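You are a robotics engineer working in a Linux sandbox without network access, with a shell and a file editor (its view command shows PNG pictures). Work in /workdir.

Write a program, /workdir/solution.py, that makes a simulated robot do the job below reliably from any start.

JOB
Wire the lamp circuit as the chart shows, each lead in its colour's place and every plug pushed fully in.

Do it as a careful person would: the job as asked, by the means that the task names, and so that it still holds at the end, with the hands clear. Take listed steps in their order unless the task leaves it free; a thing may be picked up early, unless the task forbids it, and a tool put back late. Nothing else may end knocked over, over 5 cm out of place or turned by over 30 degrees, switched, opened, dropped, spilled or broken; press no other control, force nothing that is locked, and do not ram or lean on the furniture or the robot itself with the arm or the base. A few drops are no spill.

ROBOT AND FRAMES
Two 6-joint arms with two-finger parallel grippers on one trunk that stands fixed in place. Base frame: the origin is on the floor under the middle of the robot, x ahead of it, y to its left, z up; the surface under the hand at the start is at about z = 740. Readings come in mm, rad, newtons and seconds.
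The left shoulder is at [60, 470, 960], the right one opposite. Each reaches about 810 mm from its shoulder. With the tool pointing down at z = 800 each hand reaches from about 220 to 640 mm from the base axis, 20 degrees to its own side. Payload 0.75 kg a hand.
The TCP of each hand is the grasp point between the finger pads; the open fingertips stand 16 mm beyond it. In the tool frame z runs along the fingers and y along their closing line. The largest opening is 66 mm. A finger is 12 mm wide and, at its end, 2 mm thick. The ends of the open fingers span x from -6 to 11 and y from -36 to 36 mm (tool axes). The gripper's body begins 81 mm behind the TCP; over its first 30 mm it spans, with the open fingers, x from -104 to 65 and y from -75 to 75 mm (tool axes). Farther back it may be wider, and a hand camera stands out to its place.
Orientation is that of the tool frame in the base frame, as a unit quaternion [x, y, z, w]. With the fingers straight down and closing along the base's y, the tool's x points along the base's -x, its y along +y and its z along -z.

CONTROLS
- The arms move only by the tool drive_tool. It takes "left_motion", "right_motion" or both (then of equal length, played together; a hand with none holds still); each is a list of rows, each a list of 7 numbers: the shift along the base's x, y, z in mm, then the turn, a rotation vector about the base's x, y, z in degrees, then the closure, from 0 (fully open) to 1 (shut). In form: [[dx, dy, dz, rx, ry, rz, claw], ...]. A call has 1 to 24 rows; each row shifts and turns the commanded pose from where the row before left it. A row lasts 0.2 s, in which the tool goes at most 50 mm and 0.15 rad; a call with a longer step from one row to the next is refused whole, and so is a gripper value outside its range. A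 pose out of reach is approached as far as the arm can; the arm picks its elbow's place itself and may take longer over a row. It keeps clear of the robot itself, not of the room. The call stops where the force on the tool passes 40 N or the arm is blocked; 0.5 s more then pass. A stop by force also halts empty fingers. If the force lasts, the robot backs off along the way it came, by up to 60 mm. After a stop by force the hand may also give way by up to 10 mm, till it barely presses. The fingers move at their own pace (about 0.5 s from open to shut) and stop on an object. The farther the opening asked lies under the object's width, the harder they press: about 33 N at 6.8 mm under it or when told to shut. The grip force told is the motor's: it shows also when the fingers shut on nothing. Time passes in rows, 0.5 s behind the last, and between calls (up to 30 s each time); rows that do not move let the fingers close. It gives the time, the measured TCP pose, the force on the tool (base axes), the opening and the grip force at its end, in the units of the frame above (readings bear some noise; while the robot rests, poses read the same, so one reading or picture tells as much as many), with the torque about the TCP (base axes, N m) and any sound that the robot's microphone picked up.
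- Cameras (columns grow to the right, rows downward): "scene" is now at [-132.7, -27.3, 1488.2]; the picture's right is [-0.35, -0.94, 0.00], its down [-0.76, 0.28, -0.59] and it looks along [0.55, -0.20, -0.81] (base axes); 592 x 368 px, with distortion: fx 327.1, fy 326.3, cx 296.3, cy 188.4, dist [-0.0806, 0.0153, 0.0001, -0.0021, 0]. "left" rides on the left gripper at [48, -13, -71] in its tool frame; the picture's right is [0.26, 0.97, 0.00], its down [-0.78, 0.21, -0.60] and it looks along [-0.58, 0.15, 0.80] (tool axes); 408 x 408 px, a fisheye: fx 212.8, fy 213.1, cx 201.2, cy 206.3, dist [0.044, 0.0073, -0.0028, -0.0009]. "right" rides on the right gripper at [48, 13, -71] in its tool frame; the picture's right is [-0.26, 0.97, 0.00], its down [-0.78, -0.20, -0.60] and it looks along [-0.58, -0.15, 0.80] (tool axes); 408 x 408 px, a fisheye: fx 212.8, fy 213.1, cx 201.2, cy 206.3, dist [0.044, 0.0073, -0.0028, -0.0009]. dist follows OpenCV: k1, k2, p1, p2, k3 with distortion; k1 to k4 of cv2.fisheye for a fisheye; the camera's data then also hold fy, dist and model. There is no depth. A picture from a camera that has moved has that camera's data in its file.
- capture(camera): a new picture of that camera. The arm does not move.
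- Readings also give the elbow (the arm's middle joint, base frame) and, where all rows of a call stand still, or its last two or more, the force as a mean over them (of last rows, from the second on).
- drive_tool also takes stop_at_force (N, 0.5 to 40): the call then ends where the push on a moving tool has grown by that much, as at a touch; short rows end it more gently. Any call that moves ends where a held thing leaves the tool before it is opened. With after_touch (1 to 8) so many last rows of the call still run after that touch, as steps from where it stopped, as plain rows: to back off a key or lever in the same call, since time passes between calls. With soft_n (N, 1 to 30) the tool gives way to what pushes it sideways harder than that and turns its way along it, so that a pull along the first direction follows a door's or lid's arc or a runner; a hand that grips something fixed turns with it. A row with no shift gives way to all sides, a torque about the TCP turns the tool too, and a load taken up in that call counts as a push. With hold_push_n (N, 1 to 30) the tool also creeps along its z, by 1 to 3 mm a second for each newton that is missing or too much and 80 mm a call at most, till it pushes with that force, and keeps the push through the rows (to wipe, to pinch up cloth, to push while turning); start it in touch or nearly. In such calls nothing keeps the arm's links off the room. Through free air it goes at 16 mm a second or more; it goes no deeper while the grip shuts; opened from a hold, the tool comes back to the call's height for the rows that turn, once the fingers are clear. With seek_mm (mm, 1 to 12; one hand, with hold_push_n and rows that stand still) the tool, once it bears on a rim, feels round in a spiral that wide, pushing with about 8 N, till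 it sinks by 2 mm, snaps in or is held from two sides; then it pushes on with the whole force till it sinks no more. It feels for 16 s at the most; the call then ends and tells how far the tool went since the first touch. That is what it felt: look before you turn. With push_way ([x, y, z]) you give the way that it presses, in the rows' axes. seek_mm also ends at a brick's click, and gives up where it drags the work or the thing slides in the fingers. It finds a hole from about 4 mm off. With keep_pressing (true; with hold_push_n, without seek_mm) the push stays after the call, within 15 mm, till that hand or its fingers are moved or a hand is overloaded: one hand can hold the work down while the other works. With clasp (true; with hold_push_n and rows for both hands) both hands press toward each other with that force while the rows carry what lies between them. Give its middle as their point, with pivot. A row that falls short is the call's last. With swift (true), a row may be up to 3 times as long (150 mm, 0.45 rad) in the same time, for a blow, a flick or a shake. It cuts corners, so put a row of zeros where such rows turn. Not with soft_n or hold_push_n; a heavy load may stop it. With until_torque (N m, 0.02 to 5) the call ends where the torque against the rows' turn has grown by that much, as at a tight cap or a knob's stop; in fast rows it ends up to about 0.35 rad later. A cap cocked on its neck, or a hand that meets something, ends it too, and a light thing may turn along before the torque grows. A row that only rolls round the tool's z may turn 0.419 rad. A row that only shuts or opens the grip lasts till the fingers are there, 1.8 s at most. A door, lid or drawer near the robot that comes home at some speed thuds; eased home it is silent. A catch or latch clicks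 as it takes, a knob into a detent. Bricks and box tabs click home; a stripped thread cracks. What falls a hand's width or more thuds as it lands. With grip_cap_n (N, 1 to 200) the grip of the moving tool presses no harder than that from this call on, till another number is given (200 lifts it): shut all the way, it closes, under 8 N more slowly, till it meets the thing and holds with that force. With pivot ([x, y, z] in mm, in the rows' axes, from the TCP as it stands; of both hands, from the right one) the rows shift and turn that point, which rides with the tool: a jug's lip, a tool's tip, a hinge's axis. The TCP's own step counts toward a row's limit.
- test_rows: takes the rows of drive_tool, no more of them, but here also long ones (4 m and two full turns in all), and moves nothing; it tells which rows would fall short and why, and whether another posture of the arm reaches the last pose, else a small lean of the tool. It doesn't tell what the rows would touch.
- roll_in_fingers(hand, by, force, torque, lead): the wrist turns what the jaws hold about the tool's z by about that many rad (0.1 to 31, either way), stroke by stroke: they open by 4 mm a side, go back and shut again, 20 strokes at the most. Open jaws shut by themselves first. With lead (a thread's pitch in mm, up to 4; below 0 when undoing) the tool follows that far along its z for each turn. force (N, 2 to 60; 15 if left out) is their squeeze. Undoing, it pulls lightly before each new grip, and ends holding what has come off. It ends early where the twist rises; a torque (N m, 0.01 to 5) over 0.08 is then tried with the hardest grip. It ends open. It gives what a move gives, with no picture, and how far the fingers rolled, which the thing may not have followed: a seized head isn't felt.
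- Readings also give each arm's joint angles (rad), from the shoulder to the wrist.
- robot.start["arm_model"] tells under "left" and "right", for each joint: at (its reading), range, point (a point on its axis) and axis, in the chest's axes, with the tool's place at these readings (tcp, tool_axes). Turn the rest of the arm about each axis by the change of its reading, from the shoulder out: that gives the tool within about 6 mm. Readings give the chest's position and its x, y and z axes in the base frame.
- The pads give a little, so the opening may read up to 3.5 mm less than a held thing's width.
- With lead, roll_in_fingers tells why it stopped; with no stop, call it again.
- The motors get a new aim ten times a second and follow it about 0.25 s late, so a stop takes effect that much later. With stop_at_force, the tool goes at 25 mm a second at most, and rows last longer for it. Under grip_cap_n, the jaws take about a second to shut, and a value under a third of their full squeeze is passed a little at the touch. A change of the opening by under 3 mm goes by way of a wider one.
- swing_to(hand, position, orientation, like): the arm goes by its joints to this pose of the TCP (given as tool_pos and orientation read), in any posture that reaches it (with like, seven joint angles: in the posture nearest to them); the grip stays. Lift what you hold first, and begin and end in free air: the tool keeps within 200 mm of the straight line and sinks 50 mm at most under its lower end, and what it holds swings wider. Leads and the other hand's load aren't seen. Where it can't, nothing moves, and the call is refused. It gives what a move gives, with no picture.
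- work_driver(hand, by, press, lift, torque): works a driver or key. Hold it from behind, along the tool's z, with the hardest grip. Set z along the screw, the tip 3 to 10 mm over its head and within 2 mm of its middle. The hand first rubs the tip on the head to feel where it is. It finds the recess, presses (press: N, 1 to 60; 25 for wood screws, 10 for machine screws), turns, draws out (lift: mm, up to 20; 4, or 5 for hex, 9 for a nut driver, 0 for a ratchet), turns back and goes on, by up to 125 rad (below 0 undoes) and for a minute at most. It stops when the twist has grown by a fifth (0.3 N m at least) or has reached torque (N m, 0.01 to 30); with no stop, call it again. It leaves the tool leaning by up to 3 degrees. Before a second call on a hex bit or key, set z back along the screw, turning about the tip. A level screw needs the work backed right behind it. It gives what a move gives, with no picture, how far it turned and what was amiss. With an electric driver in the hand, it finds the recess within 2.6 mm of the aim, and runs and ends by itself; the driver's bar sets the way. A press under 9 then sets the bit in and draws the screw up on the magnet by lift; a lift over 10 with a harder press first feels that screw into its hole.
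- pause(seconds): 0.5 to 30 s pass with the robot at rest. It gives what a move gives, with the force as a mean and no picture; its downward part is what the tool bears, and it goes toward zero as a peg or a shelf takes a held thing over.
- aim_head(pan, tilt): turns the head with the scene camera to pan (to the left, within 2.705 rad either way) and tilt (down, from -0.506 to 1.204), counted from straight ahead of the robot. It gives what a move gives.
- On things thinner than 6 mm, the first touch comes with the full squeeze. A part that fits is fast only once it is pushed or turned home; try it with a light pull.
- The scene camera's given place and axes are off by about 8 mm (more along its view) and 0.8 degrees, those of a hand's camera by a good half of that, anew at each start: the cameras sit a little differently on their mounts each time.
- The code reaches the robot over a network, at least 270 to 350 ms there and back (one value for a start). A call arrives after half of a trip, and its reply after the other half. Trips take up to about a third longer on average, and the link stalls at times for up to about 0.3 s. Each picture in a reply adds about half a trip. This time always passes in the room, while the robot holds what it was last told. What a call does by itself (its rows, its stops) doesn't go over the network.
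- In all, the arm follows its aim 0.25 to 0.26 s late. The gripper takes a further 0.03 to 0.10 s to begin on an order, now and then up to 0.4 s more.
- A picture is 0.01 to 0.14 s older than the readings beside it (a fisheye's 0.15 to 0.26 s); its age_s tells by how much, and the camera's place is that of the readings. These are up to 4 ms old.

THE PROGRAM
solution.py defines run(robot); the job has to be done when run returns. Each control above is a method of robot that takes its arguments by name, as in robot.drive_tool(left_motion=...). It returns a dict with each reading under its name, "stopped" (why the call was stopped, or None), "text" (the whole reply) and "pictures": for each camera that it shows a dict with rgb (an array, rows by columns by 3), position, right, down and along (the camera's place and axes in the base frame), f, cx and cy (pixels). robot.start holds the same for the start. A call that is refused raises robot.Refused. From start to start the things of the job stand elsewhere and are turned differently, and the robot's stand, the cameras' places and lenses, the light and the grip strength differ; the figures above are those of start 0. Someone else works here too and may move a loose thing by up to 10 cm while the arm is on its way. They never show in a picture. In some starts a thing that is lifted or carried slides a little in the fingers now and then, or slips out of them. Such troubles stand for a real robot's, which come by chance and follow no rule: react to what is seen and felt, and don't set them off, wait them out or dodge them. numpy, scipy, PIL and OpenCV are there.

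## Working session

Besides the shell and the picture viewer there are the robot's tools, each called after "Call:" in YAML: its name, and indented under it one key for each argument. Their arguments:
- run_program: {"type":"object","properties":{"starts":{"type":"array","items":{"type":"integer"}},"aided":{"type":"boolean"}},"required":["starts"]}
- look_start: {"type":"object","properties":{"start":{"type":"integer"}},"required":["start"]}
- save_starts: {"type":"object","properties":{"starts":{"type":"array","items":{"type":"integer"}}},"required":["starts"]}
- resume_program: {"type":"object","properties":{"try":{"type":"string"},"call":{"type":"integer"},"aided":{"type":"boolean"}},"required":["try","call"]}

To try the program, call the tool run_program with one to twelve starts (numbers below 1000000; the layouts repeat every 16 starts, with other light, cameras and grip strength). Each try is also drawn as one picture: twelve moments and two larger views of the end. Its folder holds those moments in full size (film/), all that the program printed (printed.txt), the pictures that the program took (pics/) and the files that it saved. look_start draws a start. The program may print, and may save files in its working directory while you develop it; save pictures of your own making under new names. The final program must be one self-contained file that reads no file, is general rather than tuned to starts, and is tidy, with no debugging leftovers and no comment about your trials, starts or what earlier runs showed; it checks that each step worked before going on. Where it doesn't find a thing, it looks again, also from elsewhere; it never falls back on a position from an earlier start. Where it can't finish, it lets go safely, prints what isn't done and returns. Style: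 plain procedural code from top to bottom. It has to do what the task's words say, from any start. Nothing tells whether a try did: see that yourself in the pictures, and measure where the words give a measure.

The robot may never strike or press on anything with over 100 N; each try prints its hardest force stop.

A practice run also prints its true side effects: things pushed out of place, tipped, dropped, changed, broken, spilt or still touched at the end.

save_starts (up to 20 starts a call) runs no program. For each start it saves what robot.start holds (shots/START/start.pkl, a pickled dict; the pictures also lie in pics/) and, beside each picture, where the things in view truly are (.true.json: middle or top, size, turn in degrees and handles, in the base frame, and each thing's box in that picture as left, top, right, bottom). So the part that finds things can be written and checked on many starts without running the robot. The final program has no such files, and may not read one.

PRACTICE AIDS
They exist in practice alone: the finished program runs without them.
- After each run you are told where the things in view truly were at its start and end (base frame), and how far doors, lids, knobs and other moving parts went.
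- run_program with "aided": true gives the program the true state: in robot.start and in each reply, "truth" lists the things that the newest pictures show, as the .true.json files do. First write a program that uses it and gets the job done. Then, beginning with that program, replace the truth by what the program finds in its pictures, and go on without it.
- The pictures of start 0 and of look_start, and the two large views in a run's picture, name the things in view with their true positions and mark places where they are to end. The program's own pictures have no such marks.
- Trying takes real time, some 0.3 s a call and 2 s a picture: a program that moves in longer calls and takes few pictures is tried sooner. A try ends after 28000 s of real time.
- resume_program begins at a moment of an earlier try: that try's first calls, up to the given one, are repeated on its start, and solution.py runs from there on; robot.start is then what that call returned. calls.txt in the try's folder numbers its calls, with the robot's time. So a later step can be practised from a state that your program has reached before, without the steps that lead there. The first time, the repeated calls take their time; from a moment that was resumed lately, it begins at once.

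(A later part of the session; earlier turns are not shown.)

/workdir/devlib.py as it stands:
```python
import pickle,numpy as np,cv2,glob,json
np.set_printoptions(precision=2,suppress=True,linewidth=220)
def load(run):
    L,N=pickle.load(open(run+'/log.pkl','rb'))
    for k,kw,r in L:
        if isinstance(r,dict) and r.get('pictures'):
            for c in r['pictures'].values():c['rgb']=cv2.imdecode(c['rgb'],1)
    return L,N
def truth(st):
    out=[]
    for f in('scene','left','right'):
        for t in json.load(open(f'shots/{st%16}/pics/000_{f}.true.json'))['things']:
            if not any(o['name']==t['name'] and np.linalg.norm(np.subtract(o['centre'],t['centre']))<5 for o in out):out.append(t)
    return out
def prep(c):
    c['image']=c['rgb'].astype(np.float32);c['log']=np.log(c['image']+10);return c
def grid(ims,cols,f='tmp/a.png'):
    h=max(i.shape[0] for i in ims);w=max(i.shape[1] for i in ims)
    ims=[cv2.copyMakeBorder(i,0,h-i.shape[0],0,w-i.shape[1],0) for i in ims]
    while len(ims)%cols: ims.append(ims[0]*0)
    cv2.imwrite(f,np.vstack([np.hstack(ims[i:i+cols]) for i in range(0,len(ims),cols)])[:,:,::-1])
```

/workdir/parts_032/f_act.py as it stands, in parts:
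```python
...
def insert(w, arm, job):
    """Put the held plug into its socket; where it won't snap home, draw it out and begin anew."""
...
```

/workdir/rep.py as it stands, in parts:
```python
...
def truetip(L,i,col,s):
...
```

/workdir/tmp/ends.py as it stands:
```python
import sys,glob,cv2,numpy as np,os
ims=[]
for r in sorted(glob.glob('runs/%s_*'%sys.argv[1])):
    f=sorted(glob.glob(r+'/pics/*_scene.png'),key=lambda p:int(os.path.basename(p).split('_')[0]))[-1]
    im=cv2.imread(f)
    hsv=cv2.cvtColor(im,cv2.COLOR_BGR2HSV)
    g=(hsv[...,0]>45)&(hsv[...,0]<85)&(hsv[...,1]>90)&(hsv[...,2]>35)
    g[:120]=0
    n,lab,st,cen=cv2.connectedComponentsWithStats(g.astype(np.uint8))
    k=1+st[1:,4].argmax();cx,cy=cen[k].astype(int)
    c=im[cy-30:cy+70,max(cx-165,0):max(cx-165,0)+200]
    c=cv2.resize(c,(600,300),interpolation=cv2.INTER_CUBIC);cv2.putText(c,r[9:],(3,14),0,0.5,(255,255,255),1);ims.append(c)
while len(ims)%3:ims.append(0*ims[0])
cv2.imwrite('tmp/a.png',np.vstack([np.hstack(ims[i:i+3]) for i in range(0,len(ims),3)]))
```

View /workdir/tmp/a.png

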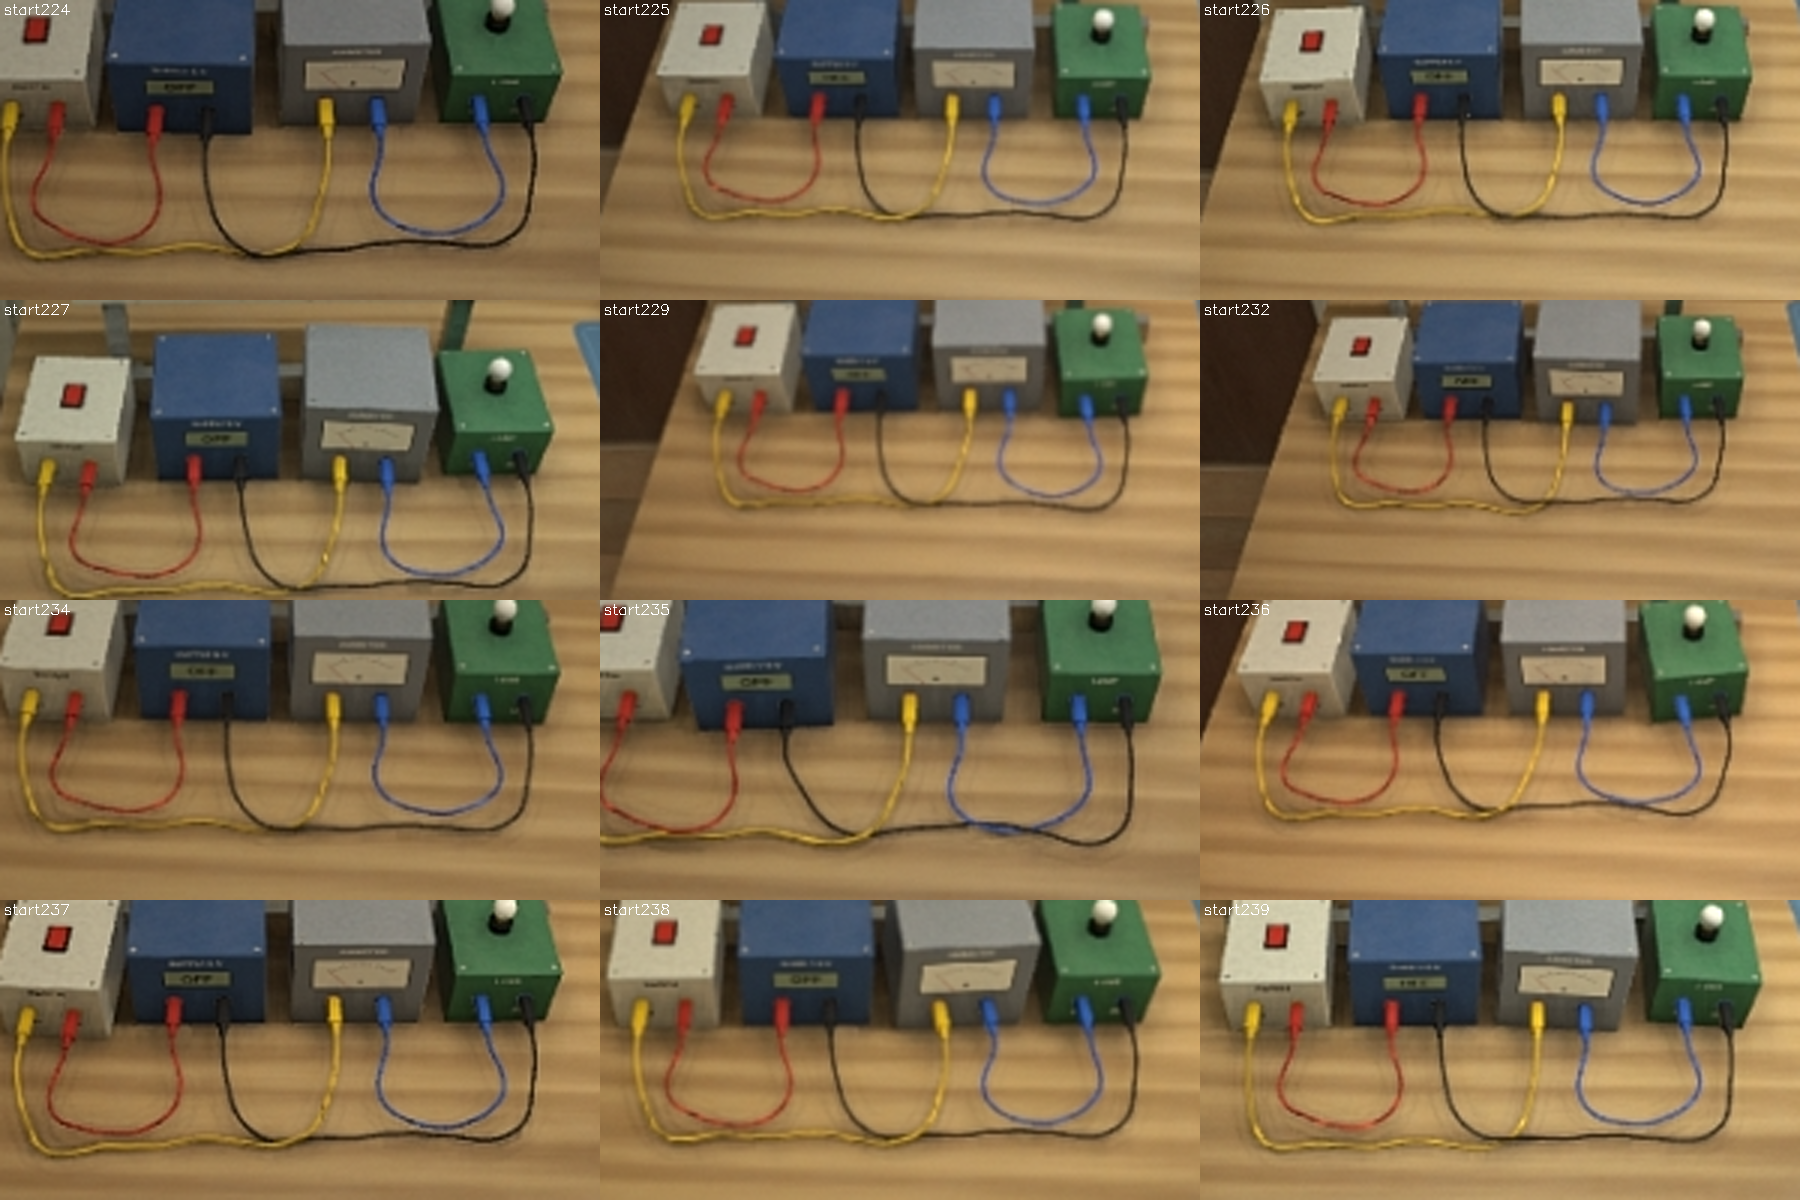

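Call:
run_program:
  starts: [244,246,249,263,260,262,265,279,295,252,254,281]

```text
start 244: the program ran to its end; ended at 517 s after 331 calls; force stops 0; side effects: none; picture: runs/033_start244/film.png
truly, at the start (base frame, mm): red test lead middle [311.0, 145.0, 743.0]; red banana plug middle [396.0, 217.0, 746.0], turned -96.0 degrees; red banana plug middle [378.0, 57.0, 746.0], turned -96.0 degrees; yellow test lead middle [278.0, 135.0, 742.0]; yellow banana plug middle [380.0, 270.0, 746.0], turned -86.0 degrees; yellow banana plug middle [398.0, 16.0, 746.0], turned -86.0 degrees; blue test lead middle [301.0, -168.0, 743.0]; blue banana plug middle [354.0, -71.0, 746.0], turned -75.0 degrees; blue banana plug middle [396.0, -226.0, 746.0], turned -75.0 degrees; black test lead middle [234.0, -164.0, 742.0]; black banana plug middle [336.0, -29.0, 746.0], turned -86.0 degrees; black banana plug middle [353.0, -283.0, 746.0], turned -86.0 degrees; ammeter middle [548.0, -103.0, 802.0], turned -89.0 degrees; lamp box middle [550.0, -242.0, 800.0], turned -90.0 degrees; switch box middle [543.0, 197.0, 780.0], turned -92.0 degrees; battery supply middle [548.0, 53.0, 795.0], turned -92.0 degrees
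truly, at the end (base frame, mm): red test lead middle [392.0, 132.0, 771.0]; red banana plug middle [473.0, 182.0, 782.0], turned -94.0 degrees; red banana plug middle [476.0, 79.0, 782.0], turned -92.0 degrees; yellow test lead middle [381.0, 75.0, 756.0]; yellow banana plug middle [476.0, 225.0, 782.0], turned -94.0 degrees; yellow banana plug middle [478.0, -79.0, 782.0], turned -90.0 degrees; blue test lead middle [394.0, -172.0, 772.0]; blue banana plug middle [478.0, -126.0, 782.0], turned -90.0 degrees; blue banana plug middle [478.0, -220.0, 782.0], turned -90.0 degrees; black test lead middle [378.0, -116.0, 756.0]; black banana plug middle [475.0, 31.0, 782.0], turned -92.0 degrees; black banana plug middle [478.0, -264.0, 782.0], turned -90.0 degrees; red t-shirt middle [556.0, -569.0, 774.0]; lamp box middle [551.0, -242.0, 800.0], turned -90.0 degrees; switch box middle [547.0, 198.0, 780.0], turned -94.0 degrees

start 246: the program ran to its end; ended at 601 s after 391 calls; force stops 0; side effects: none; picture: runs/033_start246/film.png
truly, at the start (base frame, mm): red test lead middle [381.0, 89.0, 743.0]; red banana plug middle [410.0, 196.0, 746.0], turned -61.0 degrees; red banana plug middle [487.0, 56.0, 746.0], turned -61.0 degrees; yellow test lead middle [338.0, 141.0, 742.0]; yellow banana plug middle [472.0, 243.0, 746.0], turned -101.0 degrees; yellow banana plug middle [422.0, -6.0, 746.0], turned -101.0 degrees; blue test lead middle [360.0, -170.0, 743.0]; blue banana plug middle [465.0, -133.0, 746.0], turned -117.0 degrees; blue banana plug middle [392.0, -276.0, 746.0], turned -117.0 degrees; black test lead middle [337.0, -220.0, 742.0]; black banana plug middle [422.0, -74.0, 746.0], turned -79.0 degrees; black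 banana plug middle [470.0, -324.0, 746.0], turned -79.0 degrees; ammeter middle [591.0, -94.0, 802.0], turned -90.0 degrees; lamp box middle [596.0, -242.0, 800.0], turned -89.0 degrees; battery supply middle [600.0, 55.0, 795.0], turned -90.0 degrees
truly, at the end (base frame, mm): red test lead middle [443.0, 120.0, 770.0]; red banana plug middle [526.0, 167.0, 782.0], turned -85.0 degrees; red banana plug middle [527.0, 79.0, 782.0], turned -90.0 degrees; yellow test lead middle [417.0, 67.0, 756.0]; yellow banana plug middle [522.0, 211.0, 782.0], turned -85.0 degrees; yellow banana plug middle [520.0, -72.0, 782.0], turned -89.0 degrees; blue test lead middle [440.0, -173.0, 771.0]; blue banana plug middle [520.0, -120.0, 782.0], turned -89.0 degrees; blue banana plug middle [526.0, -222.0, 782.0], turned -88.0 degrees; black test lead middle [429.0, -117.0, 756.0]; black banana plug middle [528.0, 31.0, 782.0], turned -90.0 degrees; black banana plug middle [526.0, -266.0, 782.0], turned -89.0 degrees; red t-shirt middle [606.0, -569.0, 774.0]; lamp box middle [599.0, -242.0, 800.0], turned -88.0 degrees

start 249: the program ran to its end; ended at 575 s after 363 calls; force stops 0; side effects: none; picture: runs/033_start249/film.png
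truly, at the start (base frame, mm): red test lead middle [289.0, 265.0, 743.0]; red banana plug middle [339.0, 364.0, 746.0], turned -73.0 degrees; red banana plug middle [386.0, 211.0, 746.0], turned -73.0 degrees; yellow test lead middle [215.0, 277.0, 742.0]; yellow banana plug middle [321.0, 409.0, 746.0], turned -88.0 degrees; yellow banana plug middle [332.0, 155.0, 746.0], turned -87.0 degrees; blue test lead middle [212.0, -14.0, 743.0]; blue banana plug middle [283.0, 71.0, 746.0], turned -86.0 degrees; blue banana plug middle [294.0, -89.0, 746.0], turned -86.0 degrees; black test lead middle [215.0, -1.0, 742.0]; black banana plug middle [334.0, 118.0, 746.0], turned -94.0 degrees; black banana plug middle [317.0, -135.0, 746.0], turned -94.0 degrees; ammeter middle [493.0, 51.0, 802.0], turned -92.0 degrees; lamp box middle [495.0, -90.0, 800.0], turned -95.0 degrees; switch box middle [500.0, 347.0, 780.0], turned -90.0 degrees; battery supply middle [500.0, 205.0, 795.0], turned -90.0 degrees
truly, at the end (base frame, mm): red test lead middle [344.0, 276.0, 771.0]; red banana plug middle [428.0, 325.0, 782.0], turned -90.0 degrees; red banana plug middle [428.0, 229.0, 782.0], turned -90.0 degrees; yellow test lead middle [326.0, 223.0, 757.0]; yellow banana plug middle [428.0, 369.0, 782.0], turned -90.0 degrees; yellow banana plug middle [428.0, 77.0, 782.0], turned -91.0 degrees; blue test lead middle [343.0, -14.0, 772.0]; blue banana plug middle [428.0, 29.0, 782.0], turned -91.0 degrees; blue banana plug middle [427.0, -65.0, 782.0], turned -93.0 degrees; black test lead middle [325.0, 38.0, 755.0]; black banana plug middle [427.0, 181.0, 782.0], turned -90.0 degrees; black banana plug middle [424.0, -109.0, 782.0], turned -94.0 degrees; switch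 box middle [500.0, 347.0, 780.0], turned -90.0 degrees; red t-shirt middle [506.0, -419.0, 774.0]; battery supply middle [500.0, 205.0, 795.0], turned -90.0 degrees

start 263: the program ran to its end; ended at 524 s after 338 calls; force stops 0; side effects: none; picture: runs/033_start263/film.png
truly, at the start (base frame, mm): red test lead middle [303.0, 95.0, 743.0]; red banana plug middle [382.0, 173.0, 746.0], turned -92.0 degrees; red banana plug middle [378.0, 13.0, 746.0], turned -92.0 degrees; yellow test lead middle [270.0, 102.0, 742.0]; yellow banana plug middle [386.0, 225.0, 746.0], turned -92.0 degrees; yellow banana plug middle [377.0, -29.0, 746.0], turned -92.0 degrees; blue test lead middle [207.0, -214.0, 745.0]; blue banana plug middle [283.0, -132.0, 746.0], turned -88.0 degrees; blue banana plug middle [284.0, -292.0, 746.0], turned -88.0 degrees; black test lead middle [252.0, -201.0, 742.0]; black banana plug middle [365.0, -76.0, 746.0], turned -91.0 degrees; black banana plug middle [360.0, -330.0, 746.0], turned -91.0 degrees; ammeter middle [500.0, -150.0, 802.0], turned -90.0 degrees; battery supply middle [500.0, 5.0, 795.0], turned -90.0 degrees; switch box middle [487.0, 150.0, 780.0], turned -90.0 degrees; lamp box middle [500.0, -292.0, 800.0], turned -90.0 degrees
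truly, at the end (base frame, mm): red test lead middle [339.0, 76.0, 771.0]; red banana plug middle [417.0, 128.0, 782.0], turned -91.0 degrees; red banana plug middle [427.0, 29.0, 782.0], turned -90.0 degrees; yellow test lead middle [322.0, 23.0, 781.0]; yellow banana plug middle [417.0, 172.0, 782.0], turned -90.0 degrees; yellow banana plug middle [428.0, -126.0, 782.0], turned -90.0 degrees; blue test lead middle [345.0, -221.0, 771.0]; blue banana plug middle [428.0, -174.0, 782.0], turned -90.0 degrees; blue banana plug middle [428.0, -270.0, 782.0], turned -90.0 degrees; black test lead middle [329.0, -166.0, 756.0]; black banana plug middle [428.0, -19.0, 782.0], turned -90.0 degrees; black banana plug middle [428.0, -314.0, 782.0], turned -90.0 degrees; lamp box middle [501.0, -292.0, 800.0], turned -90.0 degrees; red t-shirt middle [506.0, -619.0, 774.0]; switch box middle [489.0, 150.0, 780.0], turned -90.0 degrees; ammeter middle [501.0, -150.0, 802.0], turned -90.0 degrees

start 260: the program ran to its end; ended at 516 s after 341 calls; force stops 0; side effects: none; picture: runs/033_start260/film.png
truly, at the start (base frame, mm): red test lead middle [311.0, 145.0, 743.0]; red banana plug middle [396.0, 217.0, 746.0], turned -96.0 degrees; red banana plug middle [378.0, 57.0, 746.0], turned -96.0 degrees; yellow test lead middle [278.0, 135.0, 742.0]; yellow banana plug middle [380.0, 270.0, 746.0], turned -86.0 degrees; yellow banana plug middle [398.0, 16.0, 746.0], turned -86.0 degrees; blue test lead middle [301.0, -168.0, 743.0]; blue banana plug middle [354.0, -71.0, 746.0], turned -75.0 degrees; blue banana plug middle [396.0, -226.0, 746.0], turned -75.0 degrees; black test lead middle [234.0, -164.0, 742.0]; black banana plug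 middle [336.0, -29.0, 746.0], turned -86.0 degrees; black banana plug middle [353.0, -283.0, 746.0], turned -86.0 degrees; battery supply middle [548.0, 53.0, 795.0], turned -92.0 degrees; ammeter middle [548.0, -103.0, 802.0], turned -89.0 degrees; switch box middle [543.0, 197.0, 780.0], turned -92.0 degrees; lamp box middle [550.0, -242.0, 800.0], turned -90.0 degrees
truly, at the end (base frame, mm): red test lead middle [392.0, 131.0, 771.0]; red banana plug middle [473.0, 180.0, 782.0], turned -94.0 degrees; red banana plug middle [476.0, 79.0, 782.0], turned -91.0 degrees; yellow test lead middle [380.0, 72.0, 755.0]; yellow banana plug middle [475.0, 224.0, 782.0], turned -93.0 degrees; yellow banana plug middle [475.0, -82.0, 782.0], turned -89.0 degrees; blue test lead middle [393.0, -175.0, 773.0]; blue banana plug middle [477.0, -130.0, 782.0], turned -88.0 degrees; blue banana plug middle [478.0, -220.0, 782.0], turned -90.0 degrees; black test lead middle [377.0, -117.0, 756.0]; black banana plug middle [475.0, 31.0, 782.0], turned -91.0 degrees; black banana plug middle [478.0, -264.0, 782.0], turned -90.0 degrees; red t-shirt middle [556.0, -569.0, 774.0]; lamp box middle [551.0, -242.0, 800.0], turned -90.0 degrees; switch box middle [548.0, 198.0, 780.0], turned -93.0 degrees

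start 262: the program ran to its end; ended at 632 s after 392 calls; force stops 0; side effects: none; picture: runs/033_start262/film.png
truly, at the start (base frame, mm): red test lead middle [381.0, 89.0, 743.0]; red banana plug middle [410.0, 196.0, 746.0], turned -61.0 degrees; red banana plug middle [487.0, 56.0, 746.0], turned -61.0 degrees; yellow test lead middle [338.0, 141.0, 742.0]; yellow banana plug middle [472.0, 243.0, 746.0], turned -101.0 degrees; yellow banana plug middle [422.0, -6.0, 746.0], turned -101.0 degrees; blue test lead middle [360.0, -170.0, 743.0]; blue banana plug middle [465.0, -133.0, 746.0], turned -117.0 degrees; blue banana plug middle [392.0, -276.0, 746.0], turned -117.0 degrees; black test lead middle [337.0, -220.0, 742.0]; black banana plug middle [422.0, -74.0, 746.0], turned -79.0 degrees; black banana plug middle [470.0, -324.0, 746.0], turned -79.0 degrees; battery supply middle [600.0, 55.0, 795.0], turned -90.0 degrees; ammeter middle [591.0, -94.0, 802.0], turned -90.0 degrees; switch box middle [593.0, 194.0, 780.0], turned -84.0 degrees; lamp box middle [596.0, -242.0, 800.0], turned -89.0 degrees
truly, at the end (base frame, mm): red test lead middle [445.0, 128.0, 771.0]; red banana plug middle [528.0, 177.0, 782.0], turned -90.0 degrees; red banana plug middle [528.0, 79.0, 782.0], turned -90.0 degrees; yellow test lead middle [425.0, 74.0, 757.0]; yellow banana plug middle [528.0, 221.0, 782.0], turned -90.0 degrees; yellow banana plug middle [522.0, -75.0, 782.0], turned -88.0 degrees; blue test lead middle [442.0, -172.0, 771.0]; blue banana plug middle [523.0, -122.0, 782.0], turned -89.0 degrees; blue banana plug middle [528.0, -220.0, 782.0], turned -89.0 degrees; black test lead middle [429.0, -115.0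, 756.0]; black banana plug middle [527.0, 31.0, 782.0], turned -90.0 degrees; black banana plug middle [528.0, -263.0, 782.0], turned -90.0 degrees; red t-shirt middle [606.0, -569.0, 774.0]; lamp box middle [601.0, -241.0, 800.0], turned -90.0 degrees

start 265: the program ran to its end; ended at 655 s after 390 calls; force stops 0; side effects: none; picture: runs/033_start265/film.png
truly, at the start (base frame, mm): red test lead middle [289.0, 265.0, 743.0]; red banana plug middle [339.0, 364.0, 746.0], turned -73.0 degrees; red banana plug middle [386.0, 211.0, 746.0], turned -73.0 degrees; yellow test lead middle [215.0, 277.0, 742.0]; yellow banana plug middle [321.0, 409.0, 746.0], turned -87.0 degrees; yellow banana plug middle [332.0, 155.0, 746.0], turned -87.0 degrees; blue test lead middle [212.0, -14.0, 743.0]; blue banana plug middle [283.0, 71.0, 746.0], turned -86.0 degrees; blue banana plug middle [294.0, -88.0, 746.0], turned -86.0 degrees; black test lead middle [215.0, -1.0, 742.0]; black banana plug middle [334.0, 118.0, 746.0], turned -94.0 degrees; black banana plug middle [317.0, -135.0, 746.0], turned -94.0 degrees; ammeter middle [493.0, 51.0, 802.0], turned -92.0 degrees; lamp box middle [495.0, -89.0, 800.0], turned -95.0 degrees; switch box middle [500.0, 347.0, 780.0], turned -90.0 degrees; battery supply middle [500.0, 205.0, 795.0], turned -90.0 degrees
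truly, at the end (base frame, mm): red test lead middle [344.0, 277.0, 771.0]; red banana plug middle [428.0, 325.0, 782.0], turned -90.0 degrees; red banana plug middle [426.0, 229.0, 782.0], turned -90.0 degrees; yellow test lead middle [328.0, 222.0, 757.0]; yellow banana plug middle [428.0, 369.0, 782.0], turned -90.0 degrees; yellow banana plug middle [428.0, 74.0, 782.0], turned -90.0 degrees; blue test lead middle [344.0, -15.0, 769.0]; blue banana plug middle [428.0, 26.0, 782.0], turned -90.0 degrees; blue banana plug middle [427.0, -65.0, 782.0], turned -93.0 degrees; black test lead middle [325.0, 39.0, 757.0]; black banana plug middle [427.0, 181.0, 782.0], turned -90.0 degrees; black banana plug middle [424.0, -109.0, 782.0], turned -93.0 degrees; switch box middle [500.0, 347.0, 780.0], turned -90.0 degrees; red t-shirt middle [506.0, -419.0, 774.0]; battery supply middle [500.0, 205.0, 795.0], turned -90.0 degrees

start 279: the program ran to its end; ended at 533 s after 329 calls; force stops 0; side effects: none; picture: runs/033_start279/film.png
truly, at the start (base frame, mm): red test lead middle [303.0, 95.0, 743.0]; red banana plug middle [382.0, 173.0, 746.0], turned -92.0 degrees; red banana plug middle [378.0, 13.0, 746.0], turned -92.0 degrees; yellow test lead middle [270.0, 102.0, 742.0]; yellow banana plug middle [386.0, 225.0, 746.0], turned -92.0 degrees; yellow banana plug middle [377.0, -29.0, 746.0], turned -92.0 degrees; blue test lead middle [207.0, -214.0, 745.0]; blue banana plug middle [283.0, -132.0, 746.0], turned -88.0 degrees; blue banana plug middle [284.0, -292.0, 746.0], turned -88.0 degrees; black test lead middle [252.0, -201.0, 742.0]; black banana plug middle [365.0, -76.0, 746.0], turned -91.0 degrees; black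 banana plug middle [360.0, -330.0, 746.0], turned -91.0 degrees; ammeter middle [500.0, -150.0, 802.0], turned -90.0 degrees; lamp box middle [500.0, -292.0, 800.0], turned -90.0 degrees; switch box middle [487.0, 150.0, 780.0], turned -90.0 degrees; battery supply middle [500.0, 5.0, 795.0], turned -90.0 degrees
truly, at the end (base frame, mm): red test lead middle [345.0, 80.0, 771.0]; red banana plug middle [428.0, 132.0, 782.0], turned -90.0 degrees; red banana plug middle [428.0, 29.0, 782.0], turned -90.0 degrees; yellow test lead middle [329.0, 24.0, 757.0]; yellow banana plug middle [428.0, 175.0, 782.0], turned -90.0 degrees; yellow banana plug middle [428.0, -126.0, 782.0], turned -90.0 degrees; blue test lead middle [345.0, -221.0, 771.0]; blue banana plug middle [428.0, -174.0, 782.0], turned -90.0 degrees; blue banana plug middle [428.0, -270.0, 782.0], turned -90.0 degrees; black test lead middle [329.0, -166.0, 755.0]; black banana plug middle [428.0, -19.0, 782.0], turned -90.0 degrees; black banana plug middle [428.0, -314.0, 782.0], turned -89.0 degrees; lamp box middle [500.0, -292.0, 800.0], turned -90.0 degrees; red t-shirt middle [506.0, -619.0, 774.0]; ammeter middle [501.0, -150.0, 802.0], turned -90.0 degrees; switch box middle [501.0, 153.0, 780.0], turned -90.0 degrees

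start 295: the program ran to its end; ended at 713 s after 466 calls; force stops 0; side effects: none; picture: runs/033_start295/film.png
truly, at the start (base frame, mm): red test lead middle [303.0, 95.0, 743.0]; red banana plug middle [382.0, 173.0, 746.0], turned -92.0 degrees; red banana plug middle [378.0, 13.0, 746.0], turned -92.0 degrees; yellow test lead middle [270.0, 102.0, 742.0]; yellow banana plug middle [386.0, 225.0, 746.0], turned -92.0 degrees; yellow banana plug middle [377.0, -29.0, 746.0], turned -92.0 degrees; blue test lead middle [207.0, -214.0, 745.0]; blue banana plug middle [283.0, -132.0, 746.0], turned -88.0 degrees; blue banana plug middle [284.0, -292.0, 746.0], turned -88.0 degrees; black test lead middle [252.0, -201.0, 742.0]; black banana plug middle [365.0, -76.0, 746.0], turned -91.0 degrees; black banana plug middle [360.0, -330.0, 746.0], turned -91.0 degrees; ammeter middle [500.0, -150.0, 802.0], turned -90.0 degrees; battery supply middle [500.0, 5.0, 795.0], turned -90.0 degrees; lamp box middle [500.0, -292.0, 800.0], turned -90.0 degrees; switch box middle [487.0, 150.0, 780.0], turned -90.0 degrees
truly, at the end (base frame, mm): red test lead middle [343.0, 82.0, 772.0]; red banana plug middle [424.0, 133.0, 782.0], turned -94.0 degrees; red banana plug middle [428.0, 29.0, 782.0], turned -90.0 degrees; yellow test lead middle [329.0, 27.0, 757.0]; yellow banana plug middle [426.0, 177.0, 782.0], turned -93.0 degrees; yellow banana plug middle [428.0, -126.0, 782.0], turned -90.0 degrees; blue test lead middle [345.0, -221.0, 771.0]; blue banana plug middle [428.0, -174.0, 782.0], turned -90.0 degrees; blue banana plug middle [428.0, -270.0, 782.0], turned -90.0 degrees; black test lead middle [328.0, -166.0, 756.0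]; black banana plug middle [427.0, -19.0, 782.0], turned -90.0 degrees; black banana plug middle [428.0, -314.0, 782.0], turned -90.0 degrees; lamp box middle [501.0, -292.0, 800.0], turned -90.0 degrees; red t-shirt middle [506.0, -619.0, 774.0]; ammeter middle [501.0, -150.0, 802.0], turned -90.0 degrees; switch box middle [498.0, 151.0, 780.0], turned -93.0 degrees

start 252: the program ran to its end; ended at 526 s after 353 calls; force stops 0; side effects: none; picture: runs/033_start252/film.png
truly, at the start (base frame, mm): red test lead middle [301.0, 259.0, 743.0]; red banana plug middle [374.0, 343.0, 746.0], turned -87.0 degrees; red banana plug middle [382.0, 183.0, 746.0], turned -87.0 degrees; yellow test lead middle [283.0, 249.0, 742.0]; yellow banana plug middle [391.0, 379.0, 746.0], turned -88.0 degrees; yellow banana plug middle [398.0, 125.0, 746.0], turned -88.0 degrees; blue test lead middle [327.0, -14.0, 743.0]; blue banana plug middle [392.0, 57.0, 746.0], turned -99.0 degrees; blue banana plug middle [417.0, -85.0, 746.0], turned -86.0 degrees; black test lead middle [305.0, -41.0, 742.0]; black banana plug middle [412.0, 92.0, 746.0], turned -82.0 degrees; black banana plug middle [425.0, -161.0, 746.0], turned -90.0 degrees; ammeter middle [549.0, 45.0, 802.0], turned -91.0 degrees; lamp box middle [536.0, -93.0, 800.0], turned -88.0 degrees; battery supply middle [550.0, 205.0, 795.0], turned -90.0 degrees; switch box middle [543.0, 345.0, 780.0], turned -86.0 degrees
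truly, at the end (base frame, mm): red test lead middle [393.0, 272.0, 770.0]; red banana plug middle [476.0, 320.0, 782.0], turned -87.0 degrees; red banana plug middle [477.0, 229.0, 782.0], turned -89.0 degrees; yellow test lead middle [373.0, 217.0, 755.0]; yellow banana plug middle [473.0, 364.0, 782.0], turned -86.0 degrees; yellow banana plug middle [477.0, 71.0, 782.0], turned -92.0 degrees; blue test lead middle [394.0, -26.0, 771.0]; blue banana plug middle [476.0, 23.0, 782.0], turned -92.0 degrees; blue banana plug middle [478.0, -76.0, 782.0], turned -89.0 degrees; black test lead middle [379.0, 30.0, 760.0]; black banana plug middle [477.0, 181.0, 782.0], turned -90.0 degrees; black banana plug middle [478.0, -120.0, 782.0], turned -90.0 degrees; switch box middle [547.0, 346.0, 780.0], turned -86.0 degrees; red t-shirt middle [556.0, -419.0, 774.0]; battery supply middle [550.0, 205.0, 795.0], turned -90.0 degrees

start 254: the program ran to its end; ended at 527 s after 348 calls; force stops 0; side effects: none; picture: runs/033_start254/film.png
truly, at the start (base frame, mm): red test lead middle [318.0, 22.0, 745.0]; red banana plug middle [325.0, 124.0, 746.0], turned -54.0 degrees; red banana plug middle [429.0, 22.0, 746.0], turned -45.0 degrees; yellow test lead middle [323.0, 97.0, 742.0]; yellow banana plug middle [436.0, 221.0, 746.0], turned -91.0 degrees; yellow banana plug middle [430.0, -33.0, 746.0], turned -91.0 degrees; blue test lead middle [312.0, -244.0, 743.0]; blue banana plug middle [382.0, -162.0, 746.0], turned -85.0 degrees; blue banana plug middle [396.0, -321.0, 746.0], turned -85.0 degrees; black test lead middle [250.0, -161.0, 742.0]; black banana plug middle [400.0, -84.0, 746.0], turned -112.0 degrees; black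 banana plug middle [306.0, -320.0, 746.0], turned -112.0 degrees; battery supply middle [550.0, 5.0, 795.0], turned -90.0 degrees; switch box middle [550.0, 147.0, 780.0], turned -90.0 degrees; ammeter middle [546.0, -147.0, 802.0], turned -88.0 degrees; lamp box middle [550.0, -292.0, 800.0], turned -90.0 degrees
truly, at the end (base frame, mm): red test lead middle [394.0, 77.0, 772.0]; red banana plug middle [478.0, 125.0, 782.0], turned -90.0 degrees; red banana plug middle [478.0, 29.0, 782.0], turned -90.0 degrees; yellow test lead middle [371.0, 26.0, 787.0]; yellow banana plug middle [478.0, 169.0, 782.0], turned -90.0 degrees; yellow banana plug middle [474.0, -125.0, 782.0], turned -88.0 degrees; blue test lead middle [393.0, -216.0, 771.0]; blue banana plug middle [476.0, -173.0, 782.0], turned -88.0 degrees; blue banana plug middle [478.0, -270.0, 782.0], turned -90.0 degrees; black test lead middle [378.0, -166.0, 756.0]; black banana plug middle [477.0, -19.0, 782.0], turned -90.0 degrees; black banana plug middle [478.0, -314.0, 782.0], turned -90.0 degrees; lamp box middle [551.0, -292.0, 800.0], turned -90.0 degrees; red t-shirt middle [556.0, -619.0, 774.0]; ammeter middle [547.0, -147.0, 802.0], turned -88.0 degrees; switch box middle [551.0, 147.0, 780.0], turned -90.0 degrees

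start 281: the program ran to its end; ended at 636 s after 412 calls; force stops 0; side effects: none; picture: runs/033_start281/film.png
truly, at the start (base frame, mm): red test lead middle [289.0, 265.0, 743.0]; red banana plug middle [339.0, 364.0, 746.0], turned -73.0 degrees; red banana plug middle [386.0, 211.0, 746.0], turned -73.0 degrees; yellow test lead middle [215.0, 277.0, 742.0]; yellow banana plug middle [321.0, 409.0, 746.0], turned -87.0 degrees; yellow banana plug middle [332.0, 155.0, 746.0], turned -87.0 degrees; blue test lead middle [212.0, -14.0, 743.0]; blue banana plug middle [283.0, 71.0, 746.0], turned -86.0 degrees; blue banana plug middle [294.0, -88.0, 746.0], turned -86.0 degrees; black test lead middle [215.0, -1.0, 742.0]; black banana plug middle [334.0, 118.0, 746.0], turned -94.0 degrees; black banana plug middle [317.0, -135.0, 746.0], turned -94.0 degrees; ammeter middle [493.0, 51.0, 802.0], turned -92.0 degrees; lamp box middle [495.0, -89.0, 800.0], turned -95.0 degrees; switch box middle [500.0, 347.0, 780.0], turned -90.0 degrees; battery supply middle [500.0, 205.0, 795.0], turned -90.0 degrees
truly, at the end (base frame, mm): red test lead middle [344.0, 277.0, 770.0]; red banana plug middle [428.0, 325.0, 782.0], turned -90.0 degrees; red banana plug middle [427.0, 229.0, 782.0], turned -90.0 degrees; yellow test lead middle [326.0, 221.0, 756.0]; yellow banana plug middle [428.0, 369.0, 782.0], turned -90.0 degrees; yellow banana plug middle [428.0, 75.0, 782.0], turned -90.0 degrees; blue test lead middle [343.0, -11.0, 768.0]; blue banana plug middle [427.0, 27.0, 782.0], turned -90.0 degrees; blue banana plug middle [426.0, -61.0, 782.0], turned -95.0 degrees; black test lead middle [324.0, 41.0, 756.0]; black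 banana plug middle [427.0, 181.0, 782.0], turned -90.0 degrees; black banana plug middle [422.0, -105.0, 782.0], turned -95.0 degrees; switch box middle [500.0, 347.0, 780.0], turned -90.0 degrees; red t-shirt middle [506.0, -419.0, 774.0]; battery supply middle [500.0, 205.0, 795.0], turned -90.0 degrees
```

```bash
cd /workdir; md5sum solution.py sol.py runs/033*/solution.py runs/032*/solution.py | awk '{print $1}' | sort | uniq -c; for r in runs/033*; do echo $r $(wc -c < $r/printed.txt); done; python3 tmp/ends.py 033
```

```text
     26 a00b25913098e729fe7c2f2d3ee102d1
runs/033_start244 0
runs/033_start246 0
runs/033_start249 0
runs/033_start252 0
runs/033_start254 0
runs/033_start260 0
runs/033_start262 0
runs/033_start263 0
runs/033_start265 0
runs/033_start279 0
runs/033_start281 0
runs/033_start295 0
```

View /workdir/tmp/a.png

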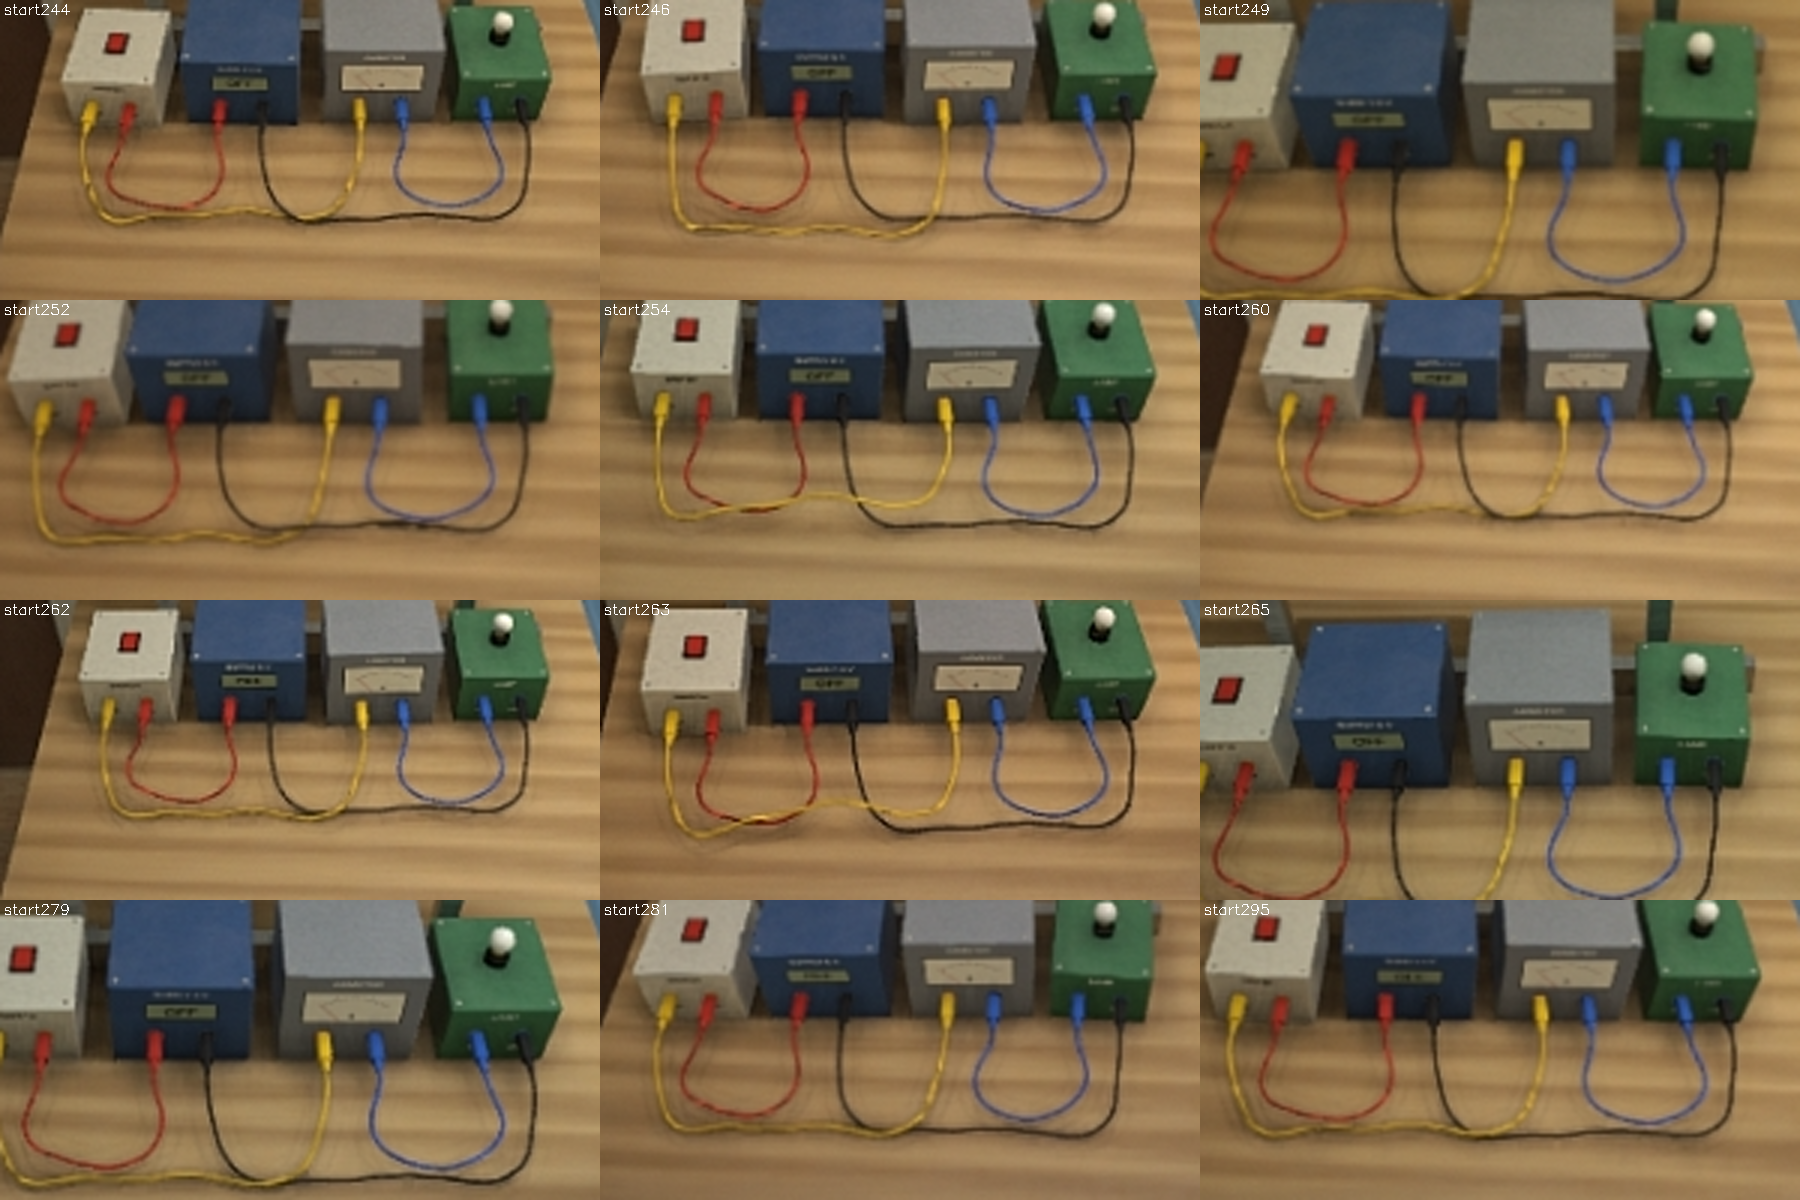

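```bash
cd /workdir; cat rep.py | head -60; cat > tmp/gaps.py <<'E'
import sys; sys.path.insert(0,'/workdir')
from rep import *
import os
for run in sorted(os.listdir('runs')):
    try:L,N=pickle.load(open('runs/'+run+'/log.pkl','rb'))
    except Exception: continue
    if not any(isinstance(r,dict) and r.get('truth') for m,kw,r in L[:12]): continue
    out=[]
    for i,t,k in N:
        if t=='plan':p=(k['colour'],k['socket']);i0=i
        if t=='result' and k['result'] in('in','short','back','back?'):
            try:tt=truetip(L,i,*p)
            except Exception: tt=None
            sn=any(isinstance(r,dict) and 'snap' in r.get('text','') for m,kw,r in L[i0:i+1])
            if tt is not None: out.append('%s%.1f'%('S' if sn else '-',16.5-tt[0][0]))
    print(run,' '.join(out))
E
python3 tmp/gaps.py
```

```text
from devlib import *
from sol import *
import sys
NM=('switch box','battery supply','ammeter','lamp box')
def tr(L,i):
    for j in range(i,-1,-1):
        if isinstance(L[j][2],dict) and L[j][2].get('truth'): return L[j][2]['truth']
def truetip(L,i,col,s):
    T=tr(L,i)
    if T is None: return None
    T=T['things'] if isinstance(T,dict) else T
    b=[t for t in T if t['name']==NM[s[0]]];P=[t for t in T if t['name']==col+' banana plug']
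    if not b or not P:return None
    st=np.zeros(60);st[48+3*s[0]:51+3*s[0]]=b[0]['centre'][:2]+[np.radians(b[0]['yaw']+90)];F=socket_pose(st,s)
    p=min(P,key=lambda t:np.linalg.norm(F[:3,3]-[25,0,0]-t['centre']));h=np.radians(p['yaw']+90)
    return carry(np.linalg.inv(F),p['centre']+29.5*np.array([np.cos(h),np.sin(h),0])).round(1),p['yaw']-b[0]['yaw'],b[0]['centre'][:2]+[b[0]['yaw']+90]
def relsock(L,i,col,s):
    t=truetip(L,i,col,s)
    return '' if t is None else 'true tip %s yaw %d box %s'%t
r1=lambda x:np.round(x,1).tolist()
ph=lambda p:None if p is None else r1(np.r_[middle(p),np.degrees(heading_of(p))])
gr=lambda g:(round(np.degrees(np.arcsin(g[0,2]))),-g[0,3])
if __name__=='__main__':
    L,N=load('runs/'+sys.argv[1]);want=[int(a) for a in sys.argv[2:]];n=-1;col=None
    for i,tag,k in N:
        if tag=='plan':n+=1;col,s=k['colour'],k['socket']
        if n not in want:continue
        if tag=='plan':print('==',n,i,col,s,k['aside'],ph(k['plug']))
        elif tag=='aim':print(' aim',k['arm'],k['way'] and (gr(k['way'][0]),ph(k['way'][1])))
        elif tag=='way':print(' way',k['arm'],gr(k['grip']),ph(k['place']))
        elif tag=='look':print('  look',i,k['seen'],r1(socket_pose(k['state'],s)[:2,3]),relsock(L,i,col,s) if k['held'] is not None or k['tool'][2,3]>780 else '')
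        elif tag=='hover':print(' hover',ph(k['plug']),np.round(k['crowd'],3).tolist())
        elif tag=='down':print(' down',r1(k['e']),r1(k['rot']*57.3),r1(k['f']))
        elif tag=='fit':print(' fit %.2f'%k['share'],ph(k['plug']),np.round(k['crowd'],3).tolist())
        elif tag=='shut':print(' shut',k['width'],r1(k['held'][:3,3]))
        elif tag=='held':print(' held %.2f'%k['share'],r1((np.linalg.inv(k['before'])@k['held'])[:3,3]),r1(gap(np.linalg.inv(k['before'])@k['held'],np.eye(4))[3:]*57.3))
        elif tag=='run':print(' run',k['before'],r1(k['e']),r1(k['f']),r1(k['rot']*57.3) if k['before']<1 else '')
        elif tag=='push':print(' push d%.1f f%.1f'%(k['depth'],k['felt']),r1(k['side']),r1(k['f']),L[i][2]['stopped'] or '')
        elif tag=='pull':print(' pull b%.1f p%.1f'%(k['back'],k['pull']),r1(k['side']),r1(k['f']),L[i][2]['stopped'] or '','pop' if 'pop' in L[i][2]['text'] else '')
        elif tag=='seat':print(' seat %.2f bare %.1f'%(k['share'],k['bare']),ph(k['plug']),r1(k['off']*[1,1,1,57,57,57]))
        elif tag=='regrip':print(' regrip',r1(k['off']*[1,1,1,57,57,57]))
        elif tag=='survey':print(' survey',i,r1(k['moved'].ravel()))
        else:print(' ',tag,i,{a:(np.round(b,2).tolist() if isinstance(b,(np.ndarray,float)) else b) for a,b in k.items()})
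010_start15 
010_start5 
011_start5 
012_start0 
012_start1 
012_start11 
012_start12 
012_start13 
012_start14 
012_start2 
012_start3 
012_start4 
012_start6 
012_start7 
012_start9 
013_start0 
013_start15 
013_start5 
014_start0 S-1.0 S-0.1 S0.0 S0.0 S0.0 S0.0 -6.0
014_start1 S-1.2 S0.0 S-0.7 -5.0 S0.0 S-1.0 S0.0 S0.0
014_start14 S0.0 S-1.0 -6.4 S-1.0 S0.0 S0.0 S0.0 S-1.0
014_start5 S-1.0 S-1.0 S0.0 S0.0 S0.0 S0.0 S0.0 S0.0
014_start6 S0.1 S-0.6 S0.0 S0.4 S0.0 S-1.0 S0.0 S0.0
015_start0 S-1.0 S-0.6 S-1.0 S0.0 S0.0 S0.4 S0.0 S0.0
015_start1 S-0.4 S-1.0 S0.0 S-0.7 S0.0 S-0.7 S0.0 S0.0
015_start15 S-1.0 S0.9 S-0.6 S0.0 S0.0 -3.0 S-1.0
015_start3 S0.0 S-1.0 S0.0 S0.0 S0.0 S0.0 S0.0
015_start4 S0.0 S-1.1 S-0.6 S-1.0 S0.0 S0.0 S0.0 S0.6
015_start6 S0.3 S0.0 S-1.0 S0.0 S0.0 S-1.0 S0.0 S-1.0
015_start7 S0.0 S-1.0 S0.0 S-1.0 S-1.0 S0.0 S0.0 S0.0
016_start1 S-0.2 S-1.0 S0.3 S0.0 S0.0 S0.0 S-1.0 S-0.1
016_start10 S0.0 S0.0 S-0.1 S-1.0 S0.0 S-1.0 S0.2 S0.0
016_start11 S-0.3 S-0.1 S-0.6 S-0.4 S0.3 S0.0 S0.0
016_start12 S0.2 S0.0 S-0.4 S-0.4 S1.0 S0.6 S-1.0 S0.4
016_start13 S-0.7 S0.0 S-1.0 S-1.0 S-0.3 S0.0 S0.0 S0.0
016_start14 S0.0 S-0.1 S-1.0 S0.0 S0.0 S0.0 S0.2 S0.0
016_start2 S-0.7 S0.0 S-1.0 S0.8 S-1.2 S-1.0 S-1.0 S0.0
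016_start3 S0.0 S0.0 S1.0 S-1.0 S0.0 S0.0 S-1.0 S0.0
016_start5 S-0.2 S-1.0 S-1.0 S0.0 S-1.0 S0.0 S0.0 S0.0
016_start8 S0.6 S0.0 S-0.6 S-1.0 S0.4 S0.0 S0.0 S0.0
016_start9 S-1.0 S0.0 S-0.8 S0.0 S-0.6 S0.0 S1.0 S-1.1
```

```bash
cd /workdir; python3 rep.py 031_start216 1 | grep "push\|poke\|result\|seat"; python3 - <<'E'
import sys; sys.path.insert(0,'/workdir')
from rep import *
import os
# felt force and last gain at the push in which the snap was heard
rows=[]
for run in sorted(os.listdir('runs')):
    if run[:3] not in('029','030','031'):continue
    L,N=pickle.load(open('runs/'+run+'/log.pkl','rb'))
    last=None
    for i,t,k in N:
        if t=='plan':sock=k['socket']
        if t=='push':
            if 'snap' in L[i][2]['text']:rows.append((sock[0],k['felt'],k['depth'],k['depth']-(last or 0)))
            last=k['depth']
rows=np.array(rows)
for b in range(4):
    r=rows[rows[:,0]==b];print(b,len(r),'felt',np.percentile(r[:,1],[5,25,50,75,95]).round(1),'depth',np.percentile(r[:,2],[5,25,50,75,95]).round(1),'gain',np.percentile(r[:,3],[5,25,50,75,95]).round(1))
E
```

```text
 push d6.3 f0.1 [3.7, -0.5, -0.4] [-0.1, -0.3, -0.3] 
 push d8.9 f2.0 [6.4, -0.7, -0.5] [-2.0, 1.3, 1.8] 
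 push d12.7 f2.3 [10.0, -0.3, -0.6] [-2.3, -1.4, -1.2] 
 push d15.0 f8.0 [12.4, -0.6, -0.8] [-8.0, 0.4, 1.0] 
 push d19.1 f8.2 [16.4, -0.5, -1.1] [-8.2, -1.3, -1.4] 
  poke 91 {'at': [-0.07, 1.01], 'went_in': np.True_}
  result 93 {'result': 'in'}
0 71 felt [ 6.4  8.2  9.8 14.3 19.8] depth [18.8 20.5 21.7 24.3 31. ] gain [1.8 3.6 4.4 5.1 8.1]
1 72 felt [ 6.   9.  10.8 14.1 16.4] depth [17.7 18.5 19.  19.6 20.3] gain [2.  3.5 4.2 4.6 5. ]
2 72 felt [ 6.8  8.9 11.5 13.1 17. ] depth [19.3 20.5 21.3 23.  25.9] gain [1.4 3.1 4.2 4.9 7.5]
3 72 felt [ 6.1  8.9 10.4 13.5 17.7] depth [18.3 19.2 20.3 21.5 24.4] gain [1.8 3.2 4.2 4.8 6.9]
```

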